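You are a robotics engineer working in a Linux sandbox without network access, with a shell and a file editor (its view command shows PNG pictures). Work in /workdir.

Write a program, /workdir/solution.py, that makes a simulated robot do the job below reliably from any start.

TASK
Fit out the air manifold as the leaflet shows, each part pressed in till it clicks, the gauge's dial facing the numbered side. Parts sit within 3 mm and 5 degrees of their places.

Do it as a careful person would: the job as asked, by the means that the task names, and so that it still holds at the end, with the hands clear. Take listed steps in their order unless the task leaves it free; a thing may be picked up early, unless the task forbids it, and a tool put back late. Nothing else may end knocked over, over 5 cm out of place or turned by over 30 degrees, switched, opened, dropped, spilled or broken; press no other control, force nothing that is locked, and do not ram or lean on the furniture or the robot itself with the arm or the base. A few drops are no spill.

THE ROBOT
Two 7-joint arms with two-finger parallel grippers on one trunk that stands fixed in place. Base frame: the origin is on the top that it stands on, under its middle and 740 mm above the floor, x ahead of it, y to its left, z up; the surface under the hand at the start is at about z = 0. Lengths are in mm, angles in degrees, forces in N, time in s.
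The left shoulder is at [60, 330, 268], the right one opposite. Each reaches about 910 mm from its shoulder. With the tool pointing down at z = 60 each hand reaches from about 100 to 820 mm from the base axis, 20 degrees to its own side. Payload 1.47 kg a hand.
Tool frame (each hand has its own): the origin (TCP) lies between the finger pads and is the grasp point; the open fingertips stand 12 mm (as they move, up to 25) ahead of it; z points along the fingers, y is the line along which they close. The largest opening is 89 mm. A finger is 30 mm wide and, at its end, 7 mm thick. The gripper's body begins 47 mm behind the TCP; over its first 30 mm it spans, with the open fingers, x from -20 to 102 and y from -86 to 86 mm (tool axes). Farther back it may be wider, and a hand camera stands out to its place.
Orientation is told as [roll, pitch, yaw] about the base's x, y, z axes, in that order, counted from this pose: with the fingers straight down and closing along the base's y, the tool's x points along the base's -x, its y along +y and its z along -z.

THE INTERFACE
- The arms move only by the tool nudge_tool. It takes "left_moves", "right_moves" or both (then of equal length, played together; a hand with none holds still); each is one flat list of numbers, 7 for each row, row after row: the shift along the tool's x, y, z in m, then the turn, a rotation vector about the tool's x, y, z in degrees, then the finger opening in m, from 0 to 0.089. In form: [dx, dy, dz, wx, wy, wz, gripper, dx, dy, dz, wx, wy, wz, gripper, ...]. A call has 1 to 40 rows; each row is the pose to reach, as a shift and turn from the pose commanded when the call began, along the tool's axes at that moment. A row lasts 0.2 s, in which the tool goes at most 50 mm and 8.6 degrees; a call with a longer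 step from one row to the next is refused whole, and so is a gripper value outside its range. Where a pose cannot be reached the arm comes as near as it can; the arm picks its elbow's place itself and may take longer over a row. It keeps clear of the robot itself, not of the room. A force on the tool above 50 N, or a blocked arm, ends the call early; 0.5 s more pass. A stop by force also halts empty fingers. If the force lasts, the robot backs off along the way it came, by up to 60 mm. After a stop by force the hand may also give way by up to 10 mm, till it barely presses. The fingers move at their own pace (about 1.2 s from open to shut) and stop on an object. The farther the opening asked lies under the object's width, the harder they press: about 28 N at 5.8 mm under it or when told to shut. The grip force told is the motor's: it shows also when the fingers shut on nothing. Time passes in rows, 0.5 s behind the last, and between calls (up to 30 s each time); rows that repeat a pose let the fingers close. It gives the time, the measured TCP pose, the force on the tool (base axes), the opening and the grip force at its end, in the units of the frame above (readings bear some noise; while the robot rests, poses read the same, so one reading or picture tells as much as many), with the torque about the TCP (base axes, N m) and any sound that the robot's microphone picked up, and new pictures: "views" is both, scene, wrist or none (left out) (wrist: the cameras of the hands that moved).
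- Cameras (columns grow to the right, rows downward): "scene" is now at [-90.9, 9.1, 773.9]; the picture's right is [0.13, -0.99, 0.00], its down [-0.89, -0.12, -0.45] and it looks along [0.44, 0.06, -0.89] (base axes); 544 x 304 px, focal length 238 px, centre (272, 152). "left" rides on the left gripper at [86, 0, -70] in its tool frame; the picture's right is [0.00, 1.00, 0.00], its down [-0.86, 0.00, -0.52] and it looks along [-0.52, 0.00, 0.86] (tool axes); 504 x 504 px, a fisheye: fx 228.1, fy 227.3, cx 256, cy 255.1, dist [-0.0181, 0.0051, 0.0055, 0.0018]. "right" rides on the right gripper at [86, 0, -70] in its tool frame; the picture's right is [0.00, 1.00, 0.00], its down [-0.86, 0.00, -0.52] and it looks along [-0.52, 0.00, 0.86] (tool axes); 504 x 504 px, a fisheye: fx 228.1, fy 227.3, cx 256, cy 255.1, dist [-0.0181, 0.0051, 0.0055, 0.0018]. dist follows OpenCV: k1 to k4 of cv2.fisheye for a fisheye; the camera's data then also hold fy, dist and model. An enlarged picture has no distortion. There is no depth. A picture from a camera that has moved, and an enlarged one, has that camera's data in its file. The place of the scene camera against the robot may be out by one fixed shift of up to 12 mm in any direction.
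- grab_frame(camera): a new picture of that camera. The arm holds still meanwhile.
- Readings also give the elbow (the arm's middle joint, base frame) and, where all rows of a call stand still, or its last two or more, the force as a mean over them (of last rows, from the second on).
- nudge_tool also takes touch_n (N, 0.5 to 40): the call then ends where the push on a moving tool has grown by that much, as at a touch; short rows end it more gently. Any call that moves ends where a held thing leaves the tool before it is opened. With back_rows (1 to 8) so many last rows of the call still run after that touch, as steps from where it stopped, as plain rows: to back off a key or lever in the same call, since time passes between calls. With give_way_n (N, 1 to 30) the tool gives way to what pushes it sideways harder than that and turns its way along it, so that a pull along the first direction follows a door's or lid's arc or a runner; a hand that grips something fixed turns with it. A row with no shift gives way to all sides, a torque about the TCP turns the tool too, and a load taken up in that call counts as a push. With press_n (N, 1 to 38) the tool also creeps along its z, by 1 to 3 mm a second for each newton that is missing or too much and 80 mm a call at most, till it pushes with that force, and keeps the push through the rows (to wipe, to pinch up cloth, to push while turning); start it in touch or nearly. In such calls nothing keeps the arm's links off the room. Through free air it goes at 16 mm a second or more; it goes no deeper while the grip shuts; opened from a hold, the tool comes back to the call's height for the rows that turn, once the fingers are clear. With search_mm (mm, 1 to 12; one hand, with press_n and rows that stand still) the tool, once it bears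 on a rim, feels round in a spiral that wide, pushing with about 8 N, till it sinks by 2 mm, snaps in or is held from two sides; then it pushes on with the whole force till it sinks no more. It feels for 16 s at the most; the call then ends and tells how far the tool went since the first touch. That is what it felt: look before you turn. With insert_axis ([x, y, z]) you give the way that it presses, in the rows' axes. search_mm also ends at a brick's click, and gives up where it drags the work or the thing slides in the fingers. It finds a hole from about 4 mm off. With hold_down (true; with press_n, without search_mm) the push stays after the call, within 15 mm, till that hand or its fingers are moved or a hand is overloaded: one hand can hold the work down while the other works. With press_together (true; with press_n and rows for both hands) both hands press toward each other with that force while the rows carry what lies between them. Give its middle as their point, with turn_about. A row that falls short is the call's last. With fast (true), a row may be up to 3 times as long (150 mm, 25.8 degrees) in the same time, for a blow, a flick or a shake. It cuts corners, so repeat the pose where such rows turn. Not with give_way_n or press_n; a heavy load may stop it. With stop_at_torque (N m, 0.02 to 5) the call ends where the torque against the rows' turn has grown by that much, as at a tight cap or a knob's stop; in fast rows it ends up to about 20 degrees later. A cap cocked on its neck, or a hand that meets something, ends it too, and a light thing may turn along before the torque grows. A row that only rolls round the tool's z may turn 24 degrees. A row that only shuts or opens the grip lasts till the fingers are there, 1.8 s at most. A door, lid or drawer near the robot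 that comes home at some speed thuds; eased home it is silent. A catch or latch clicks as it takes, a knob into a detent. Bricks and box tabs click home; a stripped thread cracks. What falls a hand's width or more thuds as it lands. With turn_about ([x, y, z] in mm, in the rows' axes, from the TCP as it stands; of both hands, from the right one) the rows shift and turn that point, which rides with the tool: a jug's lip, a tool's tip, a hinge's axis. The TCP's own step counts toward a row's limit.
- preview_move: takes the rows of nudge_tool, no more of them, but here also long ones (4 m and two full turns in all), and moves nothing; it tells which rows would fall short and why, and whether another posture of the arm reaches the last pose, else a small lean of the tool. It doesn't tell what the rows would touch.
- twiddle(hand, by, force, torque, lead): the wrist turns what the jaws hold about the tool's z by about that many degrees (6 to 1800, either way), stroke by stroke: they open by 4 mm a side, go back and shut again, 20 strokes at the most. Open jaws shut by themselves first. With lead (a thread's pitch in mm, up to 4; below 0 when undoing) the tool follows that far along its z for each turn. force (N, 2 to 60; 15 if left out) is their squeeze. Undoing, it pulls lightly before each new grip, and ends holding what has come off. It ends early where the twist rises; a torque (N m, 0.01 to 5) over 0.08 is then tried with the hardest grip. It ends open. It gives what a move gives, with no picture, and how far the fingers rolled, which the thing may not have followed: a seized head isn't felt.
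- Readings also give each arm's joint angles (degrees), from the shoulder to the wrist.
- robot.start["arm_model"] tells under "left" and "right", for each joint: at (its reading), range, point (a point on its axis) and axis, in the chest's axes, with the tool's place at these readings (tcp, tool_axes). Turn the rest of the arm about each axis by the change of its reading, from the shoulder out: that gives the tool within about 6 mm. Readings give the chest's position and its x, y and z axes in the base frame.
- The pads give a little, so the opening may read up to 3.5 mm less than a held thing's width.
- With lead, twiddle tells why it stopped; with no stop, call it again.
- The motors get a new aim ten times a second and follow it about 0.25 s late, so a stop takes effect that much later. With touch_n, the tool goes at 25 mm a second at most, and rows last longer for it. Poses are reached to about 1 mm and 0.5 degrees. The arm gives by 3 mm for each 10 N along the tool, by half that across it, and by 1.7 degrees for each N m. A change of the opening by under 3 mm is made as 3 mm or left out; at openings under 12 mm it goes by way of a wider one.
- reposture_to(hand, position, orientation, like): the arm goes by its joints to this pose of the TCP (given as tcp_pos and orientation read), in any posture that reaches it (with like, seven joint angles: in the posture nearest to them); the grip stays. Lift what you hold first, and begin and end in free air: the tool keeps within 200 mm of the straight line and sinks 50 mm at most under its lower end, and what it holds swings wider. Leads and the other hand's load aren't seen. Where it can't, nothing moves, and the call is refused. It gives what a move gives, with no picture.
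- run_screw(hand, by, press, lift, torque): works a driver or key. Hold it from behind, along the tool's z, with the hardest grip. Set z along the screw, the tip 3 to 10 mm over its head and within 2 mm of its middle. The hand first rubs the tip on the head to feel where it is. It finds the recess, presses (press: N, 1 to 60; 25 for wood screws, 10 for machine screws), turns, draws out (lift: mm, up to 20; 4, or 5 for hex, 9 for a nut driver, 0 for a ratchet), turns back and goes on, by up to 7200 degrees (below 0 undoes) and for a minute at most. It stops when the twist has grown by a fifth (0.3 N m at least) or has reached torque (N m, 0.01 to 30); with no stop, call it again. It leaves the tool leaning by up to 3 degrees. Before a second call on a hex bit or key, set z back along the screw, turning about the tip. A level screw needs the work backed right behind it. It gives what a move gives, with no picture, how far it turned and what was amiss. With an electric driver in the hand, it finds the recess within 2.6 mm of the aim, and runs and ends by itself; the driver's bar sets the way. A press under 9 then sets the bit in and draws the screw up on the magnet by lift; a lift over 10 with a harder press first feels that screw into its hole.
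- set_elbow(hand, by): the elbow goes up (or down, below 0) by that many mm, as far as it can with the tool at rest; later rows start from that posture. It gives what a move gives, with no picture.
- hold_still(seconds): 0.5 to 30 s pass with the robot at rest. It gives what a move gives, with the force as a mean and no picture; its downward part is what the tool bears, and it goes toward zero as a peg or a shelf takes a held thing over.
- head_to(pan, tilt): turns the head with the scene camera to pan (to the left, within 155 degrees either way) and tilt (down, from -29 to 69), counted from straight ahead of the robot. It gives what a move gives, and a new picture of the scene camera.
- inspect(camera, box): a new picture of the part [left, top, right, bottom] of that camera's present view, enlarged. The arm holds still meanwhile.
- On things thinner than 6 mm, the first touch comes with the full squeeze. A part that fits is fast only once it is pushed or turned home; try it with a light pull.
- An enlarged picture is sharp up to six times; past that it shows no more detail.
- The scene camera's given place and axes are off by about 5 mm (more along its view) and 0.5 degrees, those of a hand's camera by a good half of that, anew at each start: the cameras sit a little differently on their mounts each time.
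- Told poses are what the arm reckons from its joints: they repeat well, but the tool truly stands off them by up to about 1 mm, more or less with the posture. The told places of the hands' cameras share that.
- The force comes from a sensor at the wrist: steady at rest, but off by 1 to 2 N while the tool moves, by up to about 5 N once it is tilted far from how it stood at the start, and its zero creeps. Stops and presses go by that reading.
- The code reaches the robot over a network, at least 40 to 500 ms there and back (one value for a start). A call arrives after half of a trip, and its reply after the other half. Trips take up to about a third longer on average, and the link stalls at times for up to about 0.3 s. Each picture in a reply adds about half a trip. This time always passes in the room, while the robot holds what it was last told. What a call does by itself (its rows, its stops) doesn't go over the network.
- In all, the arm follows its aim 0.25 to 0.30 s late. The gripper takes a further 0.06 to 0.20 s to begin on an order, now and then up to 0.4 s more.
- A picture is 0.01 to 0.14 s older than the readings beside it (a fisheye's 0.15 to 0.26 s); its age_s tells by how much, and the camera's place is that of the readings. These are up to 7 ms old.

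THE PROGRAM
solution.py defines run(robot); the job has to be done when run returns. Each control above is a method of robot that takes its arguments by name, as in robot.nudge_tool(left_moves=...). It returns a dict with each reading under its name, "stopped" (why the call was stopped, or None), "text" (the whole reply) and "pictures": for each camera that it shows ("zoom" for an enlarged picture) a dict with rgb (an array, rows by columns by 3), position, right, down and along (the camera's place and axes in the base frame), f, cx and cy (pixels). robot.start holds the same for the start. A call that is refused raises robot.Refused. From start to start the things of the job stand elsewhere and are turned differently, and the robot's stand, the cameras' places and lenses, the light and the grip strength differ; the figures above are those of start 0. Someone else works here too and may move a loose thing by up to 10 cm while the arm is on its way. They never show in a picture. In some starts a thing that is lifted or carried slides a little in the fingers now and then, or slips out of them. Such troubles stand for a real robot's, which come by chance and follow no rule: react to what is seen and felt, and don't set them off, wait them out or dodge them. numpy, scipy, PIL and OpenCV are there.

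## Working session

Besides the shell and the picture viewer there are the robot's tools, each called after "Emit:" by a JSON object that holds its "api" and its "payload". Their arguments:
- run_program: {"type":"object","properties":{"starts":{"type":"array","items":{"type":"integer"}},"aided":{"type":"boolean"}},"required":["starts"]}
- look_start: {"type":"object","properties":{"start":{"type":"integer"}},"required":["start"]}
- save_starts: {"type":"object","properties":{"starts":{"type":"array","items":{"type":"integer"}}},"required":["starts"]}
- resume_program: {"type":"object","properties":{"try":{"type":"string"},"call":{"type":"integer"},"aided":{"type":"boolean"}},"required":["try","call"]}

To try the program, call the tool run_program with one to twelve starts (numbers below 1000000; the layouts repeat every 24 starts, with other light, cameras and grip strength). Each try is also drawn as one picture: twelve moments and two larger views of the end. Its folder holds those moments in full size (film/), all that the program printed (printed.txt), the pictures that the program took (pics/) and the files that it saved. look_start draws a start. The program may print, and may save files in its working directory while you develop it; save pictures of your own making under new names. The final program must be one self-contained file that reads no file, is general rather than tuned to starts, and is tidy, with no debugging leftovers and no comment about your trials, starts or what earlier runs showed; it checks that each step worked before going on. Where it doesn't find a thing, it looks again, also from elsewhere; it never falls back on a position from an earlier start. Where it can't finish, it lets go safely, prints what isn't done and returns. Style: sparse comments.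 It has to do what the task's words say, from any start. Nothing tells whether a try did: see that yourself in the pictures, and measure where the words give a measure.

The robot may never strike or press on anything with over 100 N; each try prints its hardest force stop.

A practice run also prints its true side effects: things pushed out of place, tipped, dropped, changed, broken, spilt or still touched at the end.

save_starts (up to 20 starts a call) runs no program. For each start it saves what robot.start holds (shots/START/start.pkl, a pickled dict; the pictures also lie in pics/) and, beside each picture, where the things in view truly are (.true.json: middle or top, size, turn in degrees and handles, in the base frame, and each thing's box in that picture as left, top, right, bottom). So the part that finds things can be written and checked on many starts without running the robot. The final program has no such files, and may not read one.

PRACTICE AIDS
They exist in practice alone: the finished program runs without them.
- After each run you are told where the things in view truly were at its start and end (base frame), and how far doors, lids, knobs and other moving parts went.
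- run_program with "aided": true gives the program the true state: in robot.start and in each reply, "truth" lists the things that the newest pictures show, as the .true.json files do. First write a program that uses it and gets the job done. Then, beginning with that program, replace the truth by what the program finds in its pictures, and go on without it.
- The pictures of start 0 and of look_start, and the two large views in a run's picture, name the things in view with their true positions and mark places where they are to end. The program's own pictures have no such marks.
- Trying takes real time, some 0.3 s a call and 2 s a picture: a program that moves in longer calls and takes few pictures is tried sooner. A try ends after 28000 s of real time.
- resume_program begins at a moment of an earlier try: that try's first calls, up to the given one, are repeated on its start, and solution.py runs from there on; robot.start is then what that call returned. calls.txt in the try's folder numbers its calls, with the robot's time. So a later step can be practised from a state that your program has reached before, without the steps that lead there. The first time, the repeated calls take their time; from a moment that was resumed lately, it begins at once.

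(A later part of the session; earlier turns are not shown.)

```bash
cd /workdir && wc -l src/*.py && cat src/a_geom.py src/b_body.py src/c_shape.py
```

```text
   154 src/a_geom.py
   156 src/b_body.py
   206 src/c_shape.py
   208 src/d_view.py
   197 src/d_wfind.py
   187 src/d_xroom.py
   324 src/e_hand.py
   563 src/f_job.py
  1995 total
"""Fits out the air manifold as its leaflet shows: cartridges, collets, plugs, then the gauge."""
import copy
import heapq
from collections import namedtuple
from contextlib import contextmanager

import cv2
import numpy as np
from scipy.optimize import least_squares
from scipy.spatial import cKDTree
from scipy.spatial.transform import Rotation

HANDS = ("left", "right")
EX, EY, EZ = np.eye(3)
DOWN = np.diag([-1.0, 1.0, -1.0])


class Trouble(Exception):
    """A step did not work; the caller looks again or gives up."""


class Refusal(Trouble):
    """The robot would not carry out a call."""


class Lost(Trouble):
    """A held part is gone from the fingers."""

    def __init__(self, text, place):
        super().__init__(text)
        self.place = place


class Moved(Trouble):
    """The block is no longer where it was measured."""


@contextmanager
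def excused():
    """Lets one of several attempts fail, unless it lost a part."""
    try:
        yield
    except Lost:
        raise
    except Trouble:
        log("   excused:", traceback.format_exc(0).strip()[-110:])  #DEV
        pass


# ---------------------------------------------------------------- geometry

def unit(v):
    v = np.asarray(v, float)
    return v / (np.linalg.norm(v, axis=-1, keepdims=True) + 1e-12)


def norm(v):
    return np.linalg.norm(v, axis=-1)


def turn(vector):
    return Rotation.from_rotvec(np.asarray(vector, float), degrees=True).as_matrix()


def turn_vector(R):
    return Rotation.from_matrix(R).as_rotvec(degrees=True)


def angle(a, b):
    return np.degrees(np.arccos(np.clip(np.sum(unit(a) * unit(b), -1), -1, 1)))


def pose(p=(0, 0, 0), R=np.eye(3)):
    T = np.eye(4)
    T[:3, :3], T[:3, 3] = R, p
    return T


def inverse(T):
    return pose(-T[:3, :3].T @ T[:3, 3], T[:3, :3].T)


def apply(T, points):
    return np.asarray(points, float) @ np.swapaxes(T[..., :3, :3], -1, -2) + (
        T[:3, 3] if T.ndim == 2 else T[..., None, :3, 3])


def shifted(T, offset):
    return pose(T[:3, 3] + offset, T[:3, :3])


def axes(z, x):
    z = unit(z)
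    x = unit(x - z * np.dot(x, z))
    return np.column_stack([x, np.cross(z, x), z])


def heading(degrees):
    a = np.radians(degrees)
    return np.stack([np.cos(a), np.sin(a), np.zeros_like(a)], -1)


def yaw_of(v):
    return float(np.degrees(np.arctan2(v[1], v[0])))


def tool_down(yaw, tilt=0.0):
    return turn(EZ * yaw) @ DOWN @ turn(EY * tilt)


def swing(a, b):
    """The shortest turn from one direction to another."""
    return turn(unit(np.cross(a, b)) * angle(a, b))


class Box:
    """A box whose edges along its own z are rounded, so that it also serves as a cylinder."""

    def __init__(self, T, half, radius=0.0, margin=0.0):
        self.T, self.half, self.radius, self.margin = T, np.array(half, float), radius, margin
        extent = np.abs(T[:3, :3]) @ self.half + margin
        self.low, self.high = T[:3, 3] - extent, T[:3, 3] + extent

    def distance(self, points):
        d = np.abs((points - self.T[:3, 3]) @ self.T[:3, :3]) - self.half
        x, y = d[..., 0] + self.radius, d[..., 1] + self.radius
        side = np.hypot(np.maximum(x, 0), np.maximum(y, 0)) + np.minimum(np.maximum(x, y), 0) - self.radius
        z = d[..., 2]
        outside = np.hypot(np.maximum(side, 0), np.maximum(z, 0))
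        return outside + np.minimum(np.maximum(side, z), 0) - self.margin


def slab(T, half_x, half_y, low, high, radius=0.0, margin=0.0):
    return Box(T @ pose((0, 0, (low + high) / 2)), (half_x, half_y, (high - low) / 2), radius, margin)


def rod(T, radius, low, high, margin=0.0):
    return slab(T, radius, radius, low, high, radius, margin)


def box_gap(spheres, boxes, far=30.0):
    """The least distance, up to `far`, from each set of spheres to the boxes."""
    flat = spheres.reshape(-1, 4)
    low, high = flat[:, :3] - flat[:, 3:] - far, flat[:, :3] + flat[:, 3:] + far
    lowest, highest = low.min(0), high.max(0)
    gap = np.full(len(flat), far)
    for box in boxes:
        if (box.high > lowest).all() and (box.low < highest).all():
            near = np.flatnonzero(low[:, 2] < box.high[2])
            near = near[(low[near, :2] < box.high[:2]).all(1) & (high[near] > box.low).all(1)]
            gap[near] = np.minimum(gap[near], box.distance(flat[near, :3]) - flat[near, 3])
    return gap.reshape(spheres.shape[:-1]).min(-1)


# ---------------------------------------------------------------- the robot's body

def chain(radius, count, a, b, end_radius=None):
    return np.linspace((*a, radius), (*b, end_radius or radius), count)


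def carried(T, spheres):
    return np.concatenate([apply(T, spheres[:, :3]), np.broadcast_to(spheres[:, 3:], (len(T), len(spheres), 1))], -1)


def sphere_gap(A, B):
    centres = (A[..., :3] ** 2).sum(-1)[..., None] + (B[..., :3] ** 2).sum(-1)[:, None] \
        - 2 * A[..., :3] @ B[..., :3].transpose(0, 2, 1)
    return (np.sqrt(np.maximum(centres, 0)) - A[..., 3:] - B[:, None, :, 3]).min((1, 2))


# Spheres (x, y, z, radius) on links 1 to 6 of the right arm, from its shoulder, all joints at zero.
LINKS = [
    np.vstack([chain(48, 2, (0, 0, -80), (0, 0, -40)), chain(50, 3, (0, -8, 0), (0, 50, 0))]),
    np.vstack([chain(50, 4, (0, 78, -5), (0, 78, 105)), chain(47, 2, (0, 40, 105), (0, 0, 105)),
               chain(43, 2, (0, 0, 145), (0, 0, 185))]),
    np.vstack([chain(44, 3, (0, 0, 220), (52, 0, 293)), chain(44, 2, (52, 32, 293), (52, -40, 293))]),
    np.vstack([chain(45, 4, (52, -78, 293), (-25, -78, 405)), chain(45, 2, (-25, -40, 405), (-25, 0, 405)),
               chain(41, 1, (-25, 0, 450), (-25, 0, 450))]),
    np.vstack([chain(41, 2, (-25, 0, 485), (-25, 0, 520)), chain(34, 3, (-25, -35, 560), (-25, -50, 630))]),
    np.vstack([chain(40, 2, (-25, -42, 635), (-25, 18, 635)), chain(42, 2, (-63, 0, 635), (-101, 0, 630)),
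               chain(40, 2, (-101, 0, 670), (-101, 0, 710))]),
]
# Spheres on the gripper's body and camera, in the tool frame.
PALM = np.vstack(
    [chain(r, 3, (0, r - 52, z), (0, 52 - r, z)) for r, z in ((29, -73), (33, -100), (37, -128))]
    + [chain(12, 4, (x, -38, -56), (x, 38, -56)) for x in (-14, 14)]
    + [chain(20, 2, (-42, 0, -88), (-42, 0, -102)), chain(9, 4, (42, 0, -110), (72, 0, -86)),
       [(86, 0, -74, 25)], chain(13, 2, (0, -42, -163), (0, 42, -163))])
CAMERA = pose((86, 0, -70), turn(EY * -31.15) @ turn(EZ * 90))
SIGHT = turn(EY * -15) @ EZ  # from the camera, the middle of what the fingers leave free
PAD = 15.0  # half the width of a finger
YIELD = 0.5  # the most that the arm gives along the tool, in mm for each newton
Plan = namedtuple("Plan", "cost way q")


def tip_depth(opening):
    """How far the fingertips stand ahead of the TCP: the linkage swings on a 55 mm arm."""
    return np.sqrt(55.0 ** 2 - (opening / 2 - 9) ** 2) - 30.2


def finger_spheres(opening):
    y, z = opening / 2, tip_depth(opening)
    one = np.vstack(
        [chain(0.5, 7, (-13.5, y + dy, z - 0.5), (13.5, y + dy, z - 0.5)) for dy in (0.5, 6.5)]
        + [chain(3.5, 5, (-11.5, y + 3.5, z - dz), (11.5, y + 3.5, z - dz)) for dz in (5, 13, 23, 35)]
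        + [chain(6, 3, (0, y + 6, z - 14), (0, y + 7, z - 36)),
           chain(14, 3, (0, y + 10, z - 50), (0, y + 29, z - 76))])
    return np.vstack([one, one * (1, -1, 1, 1)])


class Arm:
    """Kinematics of one arm, for many postures at once."""

    def __init__(self, model, chest):
        self.low, self.high = np.array(model["range"], float).T
        self._set_joints(apply(chest, model["point"]), unit(model["axis"]) @ chest[:3, :3].T)
        self.tool = chest @ pose(model["tcp"], axes(model["tool_axes"][2], np.array(model["tool_axes"][0])))
        frames = self.frames(-np.array([model["at"]], float))[0]
        self.tool = frames[6] @ self.tool
        self._set_joints(np.array([apply(F, p) for F, p in zip(frames, self.point)]),
                         np.einsum("jab,jb->ja", frames[:, :3, :3], self.axis))
        self.shoulder = self.point[1]
        self.links = [s * (1, self.axis[0, 2].round(), 1, 1) + (*self.shoulder, 0) for s in LINKS]
        self._sample_postures()

    def _set_joints(self, point, axis):
        self.point, self.axis = point, axis
        self.skew = np.cross(np.eye(3), axis[:, None, :])

    def _sample_postures(self):
        Q = np.random.default_rng(0).uniform((-170, -95, -110, 15, -165, -70, 0), (170, 105, 110, 176, 165, 170, 0),
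                                             (120000, 7))
        T = np.concatenate([self.frames(q)[:, 6] @ self.tool for q in np.split(Q, 40)])
        useful = (T[:, 0, 3] > -80) & (T[:, 2, 3] > -40) & (T[:, 2, 3] < 560)
        self.known, self.known_poses = Q[useful], T[useful]
        self.tree = cKDTree(self._key(self.known_poses))

    @staticmethod
    def _key(T):
        return np.hstack([T[:, :3, 3] - 120 * T[:, :3, 2], 130 * T[:, :3, 2]])

    def seeds(self, targets, count):
        """For each target the nearest sampled postures, their last joint turned to suit."""
        index = self.tree.query(self._key(targets), count)[1].reshape(len(targets), count)
        Q, R, x = self.known[index], self.known_poses[index, :3, :3], targets[:, None, :3, 0]
        roll = np.degrees(np.arctan2((x * R[..., 1]).sum(-1), (x * R[..., 0]).sum(-1)))
        Q[..., 6] = np.clip(roll * np.sign(self.axis[6] @ self.tool[:3, 2]), -160, 160)
        return Q

    def frames(self, Q):
        a = np.radians(Q)[..., None, None]
        R = np.eye(3) + np.sin(a) * self.skew + (1 - np.cos(a)) * (self.skew @ self.skew)
        F = np.zeros((len(Q), 7, 4, 4))
        F[..., :3, :3], F[..., 3, 3] = R, 1
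        F[..., :3, 3] = self.point - np.einsum("njab,jb->nja", R, self.point)
        for j in range(1, 7):
            F[:, j] = F[:, j - 1] @ F[:, j]
        return F

    def fk(self, q):
        return self.frames(np.array([q], float))[0, 6] @ self.tool

    def ik(self, targets, seeds, steps=40, spare=8.0):
        """Damped least squares from each seed; returns the postures and which of them arrived."""
        Q = np.array(seeds, float)
        targets = np.broadcast_to(targets, (len(Q), 4, 4))
        active = np.arange(len(Q))
        low, high = self.low + spare, self.high - spare
        for _ in range(steps):
            F = self.frames(Q[active])
            T, goal = F[:, 6] @ self.tool, targets[active]
            twist = Rotation.from_matrix(goal[:, :3, :3] @ T[:, :3, :3].transpose(0, 2, 1)).as_rotvec()
            error = np.hstack([goal[:, :3, 3] - T[:, :3, 3], 200 * twist])
            busy = norm(error) > 0.2
            active, F, T, error = active[busy], F[busy], T[busy], error[busy]
            if not len(active):
                break
            axis = np.einsum("njab,jb->nja", F[..., :3, :3], self.axis)
            point = np.einsum("njab,jb->nja", F[..., :3, :3], self.point) + F[..., :3, 3]
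            J = np.concatenate([np.cross(axis, T[:, None, :3, 3] - point), 200 * axis], -1)
            push = np.einsum("njk,nk->nj", J, error)
            J[((Q[active] <= low) & (push < 0)) | ((Q[active] >= high) & (push > 0))] = 0
            H = J.transpose(0, 2, 1) @ J + 100 * np.eye(6)
            step = np.degrees(J @ np.linalg.solve(H, error[..., None]))[..., 0]
            step *= np.minimum(1, 25 / (np.abs(step).max(1, keepdims=True) + 1e-9))
            Q[active] = np.clip(Q[active] + step, low, high)
        arrived = np.ones(len(Q), bool)
        arrived[active] = False
        return Q, arrived

    def link_spheres(self, F):
        return [carried(F[:, j], s) for j, s in enumerate(self.links)]


def trunk_boxes(arms):
    lean = pose((-10, 0, 110), turn(EY * -13.4))
    boxes = [rod(pose(), 50, 0, 90), slab(pose((-28, 0, 0)), 99, 31, 88, 112, 8), slab(lean, 27, 19, -10, 640),
             slab(pose((-115, 0, 0)), 60, 55, 720, 820)]
    for arm in arms:
        foot = pose((*arm.shoulder[:2], 0))
        boxes += [rod(foot, 47, 0, 200), rod(foot, 64, 0, 12), slab(shifted(foot, -70 * EX), 30, 28, 0, 65)]
    return boxes


def keep_out_boxes(arms):
    """The space around the arms' feet that the robot's controller keeps the tools out of."""
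    feet = [pose((*arm.shoulder[:2] + (13, 0), 0)) for arm in arms]
    return [box for foot in feet for box in (rod(foot, 60, 0, 200), rod(foot, 69, 54, 80))]




# ---------------------------------------------------------------- the shapes of things

ANY, BRASS, BLUE, ORANGE, YELLOW, BRONZE, RED, STEEL, BLACK, PAPER = range(10)


def circle(radius, height, spacing):
    around = heading(np.linspace(0, 360, int(2 * np.pi * radius / spacing) + 4, endpoint=False))
    return radius * around + height * EZ, np.cross(EZ, around)


class Turned:
    """A body of revolution. Each corner of its outline is (radius, height, paint up to the next corner),
    with a last 0 where the corner shows only as part of the silhouette."""

    def __init__(self, *outline, T=np.eye(4)):
        self.T = T
        self.corners = np.array([c[:2] for c in outline], float)
        self.sides = np.roll(self.corners, -1, 0) - self.corners
        self.normals = unit(self.sides[:, ::-1] * (1, -1))
        rims = []
        for i, corner in enumerate(outline):
            if corner[0]:
                points, along = circle(*corner[:2], 2.0)
                faces = [n[0] * np.cross(along, EZ) + n[1] * EZ for n in self.normals[[i - 1, i]]]
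                rims.append((points, along, np.stack(faces, 1), np.full(len(points), len(corner) == 3)))
        self.rims = [np.concatenate(r) for r in zip(*rims)]
        spots = []
        for corner, side, normal, (_, _, paint, *_) in zip(self.corners, self.sides, self.normals, outline):
            count = int(round(norm(side) / 3.5))
            for share in (np.arange(count) + 0.5) / max(count, 1) if paint else ():
                points, along = circle(*corner + share * side, 3.5)
                spots.append(np.c_[points, normal[0] * np.cross(along, EZ) + normal[1] * EZ, [paint] * len(points)])
        self.spots = np.vstack(spots)
        tenths = np.round(self.corners * 10 + (0, 20)).astype(np.int32)
        section = cv2.fillPoly(np.zeros(tenths.max(0)[::-1] + 20, "u1"), [tenths], 1)
        self.solid = cv2.erode(section, np.ones((3, 3))) > 0

    def contains(self, points):
        row = np.clip(points[..., 2] * 10 + 20.5, 0, self.solid.shape[0] - 1).astype(int)
        return self.solid[row, np.minimum(norm(points[..., :2]) * 10 + 0.5, self.solid.shape[1] - 1).astype(int)]

    def edges(self, eye):
        points, along, faces, crisp = self.rims
        shown = crisp | (np.einsum("nfk,nk->nf", faces, eye - points).prod(1) < 0)
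        points, along = [points[shown]], [along[shown]]
        for (r, h), side, (out, up) in zip(self.corners, self.sides, self.normals):
            facing = (r - up / max(out, 1e-6) * (eye[2] - h)) / (norm(eye[:2]) + 1e-6)
            if out > 0.5 and abs(facing) < 1 and side[1] > 2:
                share = (np.arange(side[1] // 1.5) + 0.5)[:, None] / (side[1] // 1.5)
                for radial in heading(yaw_of(eye) + np.degrees(np.arccos(facing)) * np.array([1, -1])):
                    line = side[0] * radial + side[1] * EZ
                    points.append(r * radial + h * EZ + share * line)
                    along.append(np.tile(unit(line), (len(share), 1)))
        return np.vstack(points), np.vstack(along)


class Plate:
    """A box seen from above: the outline of its top face, and holes (x, y, radius) in it."""

    def __init__(self, half_x, half_y, height, paint, holes=(), spacing=4.0, T=np.eye(4)):
        self.T, self.box = T, slab(pose(), half_x, half_y, 0, height)
        rims = [(points + (x, y, 0), along) for x, y, r in holes for points, along in [circle(r, height, spacing / 2)]]
        for along, across, length, offset in ((EX, EY, half_x, half_y), (EY, EX, half_y, half_x)):
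            line = np.linspace(5 - length, length - 5, int(2 * length / spacing))[:, None] * along + height * EZ
            rims += [(line + s * offset * across, np.tile(along, (len(line), 1))) for s in (1, -1)]
        self.rims = [np.vstack(r) for r in zip(*rims)]
        grid = np.stack(np.meshgrid(*(np.linspace(4 - h, h - 4, int(h / spacing) + 2) for h in (half_x, half_y))), -1)
        grid = grid.reshape(-1, 2)
        for x, y, r in holes:
            grid = grid[norm(grid - (x, y)) > r + 2]
        self.spots = np.c_[grid, np.tile((height, 0, 0, 1, paint), (len(grid), 1))]

    def contains(self, points):
        return (np.abs(points - self.box.T[:3, 3]) < self.box.half - 0.2).all(-1)

    def edges(self, eye):
        return self.rims


Features = namedtuple("Features", "edges along spots paints")


def features(bodies, T, eye):
    """The edge points and the painted spots of the bodies that face the eye unhidden, in the base frame."""
    frames = [T @ body.T for body in bodies]
    edges, along, spots, paints = [], [], [], []
    for body, F in zip(bodies, frames):
        own_eye = apply(inverse(F), eye)
        points, tangents = body.edges(own_eye)
        squarely = (unit(own_eye - body.spots[:, :3]) * body.spots[:, 3:6]).sum(1)
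        facing = body.spots[squarely > np.where(body.spots[:, 6] == STEEL, 0.8 * squarely.max(), 0.35)]
        edges.append(apply(F, points))
        along.append(tangents @ F[:3, :3].T)
        spots.append(apply(F, facing[:, :3]))
        paints.append(facing[:, 6].astype(int))
    edges, along, spots, paints = map(np.concatenate, (edges, along, spots, paints))
    points = np.vstack([edges, spots])
    rays = points[:, None] + unit(eye - points)[:, None] * np.geomspace(0.6, 45, 16)[:, None]
    seen = ~np.any([body.contains(apply(inverse(F), rays)).any(1) for body, F in zip(bodies, frames)], 0)
    edge_seen, spot_seen = seen[:len(edges)], seen[len(edges):]
    return Features(edges[edge_seen], along[edge_seen], spots[spot_seen], paints[spot_seen])


def cartridge(r):
    return [Turned((r - 2.5, 0, ANY, 0), (r - 1.65, 0.7, BRASS), (r - 1.65, 2.8, ANY), (r - 1.65, 4.7, BRASS),
                   (r - 1.65, 8.2, ANY), (r - 1.65, 10.2, BRASS), (r - 1.65, 13.7, BRASS, 0), (r, 13.7, BRASS),
                   (r, 22.6, ANY), (r - 0.4, 23, BRASS, 0), (r - 3.75, 23, ANY), (r - 4.55, 21.9, BRASS),
                   (r - 4.55, 13, ANY), (r - 6.65, 11.6, BRASS), (r - 6.65, 0, BRASS))]


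def collet(r, paint):
    return [Turned((r - 3.2, 0, ANY, 0), (r - 2.3, 1.3, BRASS), (r - 2.3, 9.2, ANY, 0), (r, 9.2, paint),
                   (r, 16.2, ANY), (r - 0.8, 17, paint), (r - 3.3, 17, ANY), (r - 4.45, 15.8, paint),
                   (r - 4.45, 9, BRASS), (r - 4.45, 0, ANY))]


def lying(tilt, height, middle, roll=0):
    return pose((0, 0, height), turn(EY * tilt) @ turn(EZ * roll)) @ pose((0, 0, -middle))


class Kind:
    """One sort of part. Its origin is the foot of its stem, and its z points to its head.

    `solids` are (radius, from, to), the stem first. Taken from the head's end, the fingertips reach down to
    `hold` and close to `width`. `rests` are the ways it lies about, `upsets` those after a fall.
    `seat` is the height of its foot when fitted, and `mouth` that of the hole it goes into."""

    def __init__(self, name, bodies, paint, solids, hold, width, rests, upsets, seat, mouth):
        self.name, self.bodies, self.paint, self.solids = name, bodies, paint, solids
        self.hold, self.width, self.seat, self.mouth = hold, width, seat, mouth
        self.rests, self.upsets = rests, upsets
        self.neck, self.length = solids[0][2], solids[-1][2]
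        self.middle = EZ * self.length / 2
        self.sure = 0.33 if paint == STEEL else 0.44  # the score from which a sighting is trusted
        self.skin = np.vstack([apply(body.T, np.vstack([body.rims[0], body.spots[:, :3]])) for body in bodies])

    def boxes(self, T):
        boxes = [rod(T, *solid) for solid in self.solids]
        return boxes[:-1] + [rod(T @ DIAL, 19.6, 0, 20)] if self is GAUGE else boxes


class Part:
    """A part seen on the table, or held: then `T` is its pose in the tool frame."""

    def __init__(self, kind, T, score=1.0):
        self.kind, self.T, self.score = kind, T, score
        self.spoiled, self.balked = [], []  # the grasps that failed, and the hands that did not get there
        self.use, self.resting = "move", True
        self.taken = DOWN  # how the tool was turned when it took the part up

    def middle(self):
        return apply(self.T, self.kind.middle)

    def spheres(self):
        along = [chain(r, 3, (0, 0, low + min(r, (high - low) / 2)), (0, 0, high - min(r, (high - low) / 2)))
                 for r, low, high in self.kind.solids]
        return carried(self.T[None], np.vstack(along))[0]


def ring(name, bodies, paint, r, stem, neck, length, seat, mouth):
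    solids = [(stem, 0, neck), (r, neck, length)]
    upsets = [lying(180, length / 2, length / 2), lying(83, r - 0.4, length / 2)]
    return Kind(name, bodies, paint, solids, neck + 0.5, 2 * r, [pose()], upsets, seat, mouth)


def plug(name, bodies, paint, solids, hold, width, rests, upsets=()):
    return Kind(name, bodies, paint, solids, hold, width, [*rests, pose((0, 0, 4.5))], list(upsets), 32, 55)


LARGE = ring("large cartridge", cartridge(14.05), BRASS, 14.05, 12.4, 13.7, 23, 24, 38)
SMALL = ring("small cartridge", cartridge(11.8), BRASS, 11.8, 10.15, 13.7, 23, 24, 38)
BLUE_COLLET = ring("blue collet", collet(11.75, BLUE), BLUE, 11.75, 9.5, 9.1, 17, 38, 47)
ORANGE_COLLET = ring("orange collet", collet(9.57, ORANGE), ORANGE, 9.57, 7.3, 9.1, 17, 38, 47)
HOSE_TAIL = plug("hose tail", [
    Turned((6, 0, ANY), (7, 0, STEEL), (7, 23.4, ANY), (9, 23.4, ANY), (9, 25, ANY), (5.6, 25, STEEL),
           (5.6, 39, ANY, 0), (6.4, 39, STEEL), (5.6, 45, ANY, 0), (6.4, 45, STEEL), (5.3, 51, ANY),
           (3.85, 51, ANY), (3.85, 24, ANY, 0), (6, 22, ANY, 0))],
    STEEL, [(7, 0, 23), (9, 23, 25), (6.4, 25, 51)], 29, 12.5, [lying(96, 9, 25.5)])
STOPPER = plug("stopper", [
    Turned((0, 0, YELLOW), (5.9, 0, ANY), (7.1, 1.2, YELLOW, 0), (7.1, 23.2, YELLOW), (9.9, 23.2, YELLOW),
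           (9.9, 26, ANY), (8.3, 26, YELLOW, 0), (8.3, 41, ANY, 0), (7.8, 42, YELLOW), (0, 42, ANY))],
    YELLOW, [(7, 0, 23), (9.9, 23, 26), (8.4, 26, 42)], 29, 16.8, [lying(83, 9.6, 21)], [lying(180, 21, 21)])
SILENCER = plug("silencer", [
    Turned((0, 0, BRASS), (4, 0, ANY), (5, 1, BRASS, 0), (5, 23, BRASS, 0), (8.6, 23, BRASS), (8.6, 31, ANY),
           (7.5, 31, BRONZE, 0), (5.5, 48, ANY), (4.5, 49, BRONZE, 0), (0, 49, ANY))],
    BRONZE, [(5, 0, 23), (9, 23, 31), (7.5, 31, 49)], 24, 16.5, [lying(90, 8, 24.5)])
# The gauge's dial faces along its y.
DIAL = pose((0, -10, 54.3), turn(EX * -90))
GAUGE = plug("gauge", [
    Turned((0, 0, BRASS), (4, 0, ANY), (5, 1, BRASS, 0), (5, 23, BRASS, 0), (7.5, 23, BRASS), (7.5, 31, ANY),
           (4, 31, BRASS, 0), (4, 36, ANY, 0), (0, 36, ANY)),
    Turned((0, 0, BLACK), (18.2, 0, ANY), (19.7, 1.5, BLACK), (19.7, 19.5, ANY), (17.5, 19.5, PAPER), (0, 19.5, ANY),
           T=DIAL)],
    BRASS, [(5, 0, 23), (8, 23, 35), (19.6, 35, 74)], 45, 20, [lying(90, 10, 37, -90), lying(90, 10, 37, 90)])
KINDS = (LARGE, SMALL, BLUE_COLLET, ORANGE_COLLET, HOSE_TAIL, STOPPER, SILENCER, GAUGE)

# The leaflet's steps: a kind of part and the number of its port.
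STEPS = [(LARGE, 1), (LARGE, 2), (SMALL, 3), (LARGE, 4), (SMALL, 5),
         (BLUE_COLLET, 1), (BLUE_COLLET, 2), (ORANGE_COLLET, 3), (BLUE_COLLET, 4), (ORANGE_COLLET, 5),
         (HOSE_TAIL, 1), (STOPPER, 2), (HOSE_TAIL, 4), (SILENCER, 5), (GAUGE, 3)]

# The block's x runs from port 1 to port 5; its numbered side faces along -y.
PORTS, BLOCK_TOP = np.arange(-80.0, 81, 40), 38.0
BLOCK = [Plate(101.5, 21.8, BLOCK_TOP, RED, [(x, 0, r) for x, r in zip(PORTS, (13.5, 13.5, 11.4, 13.5, 11.4))])]
```

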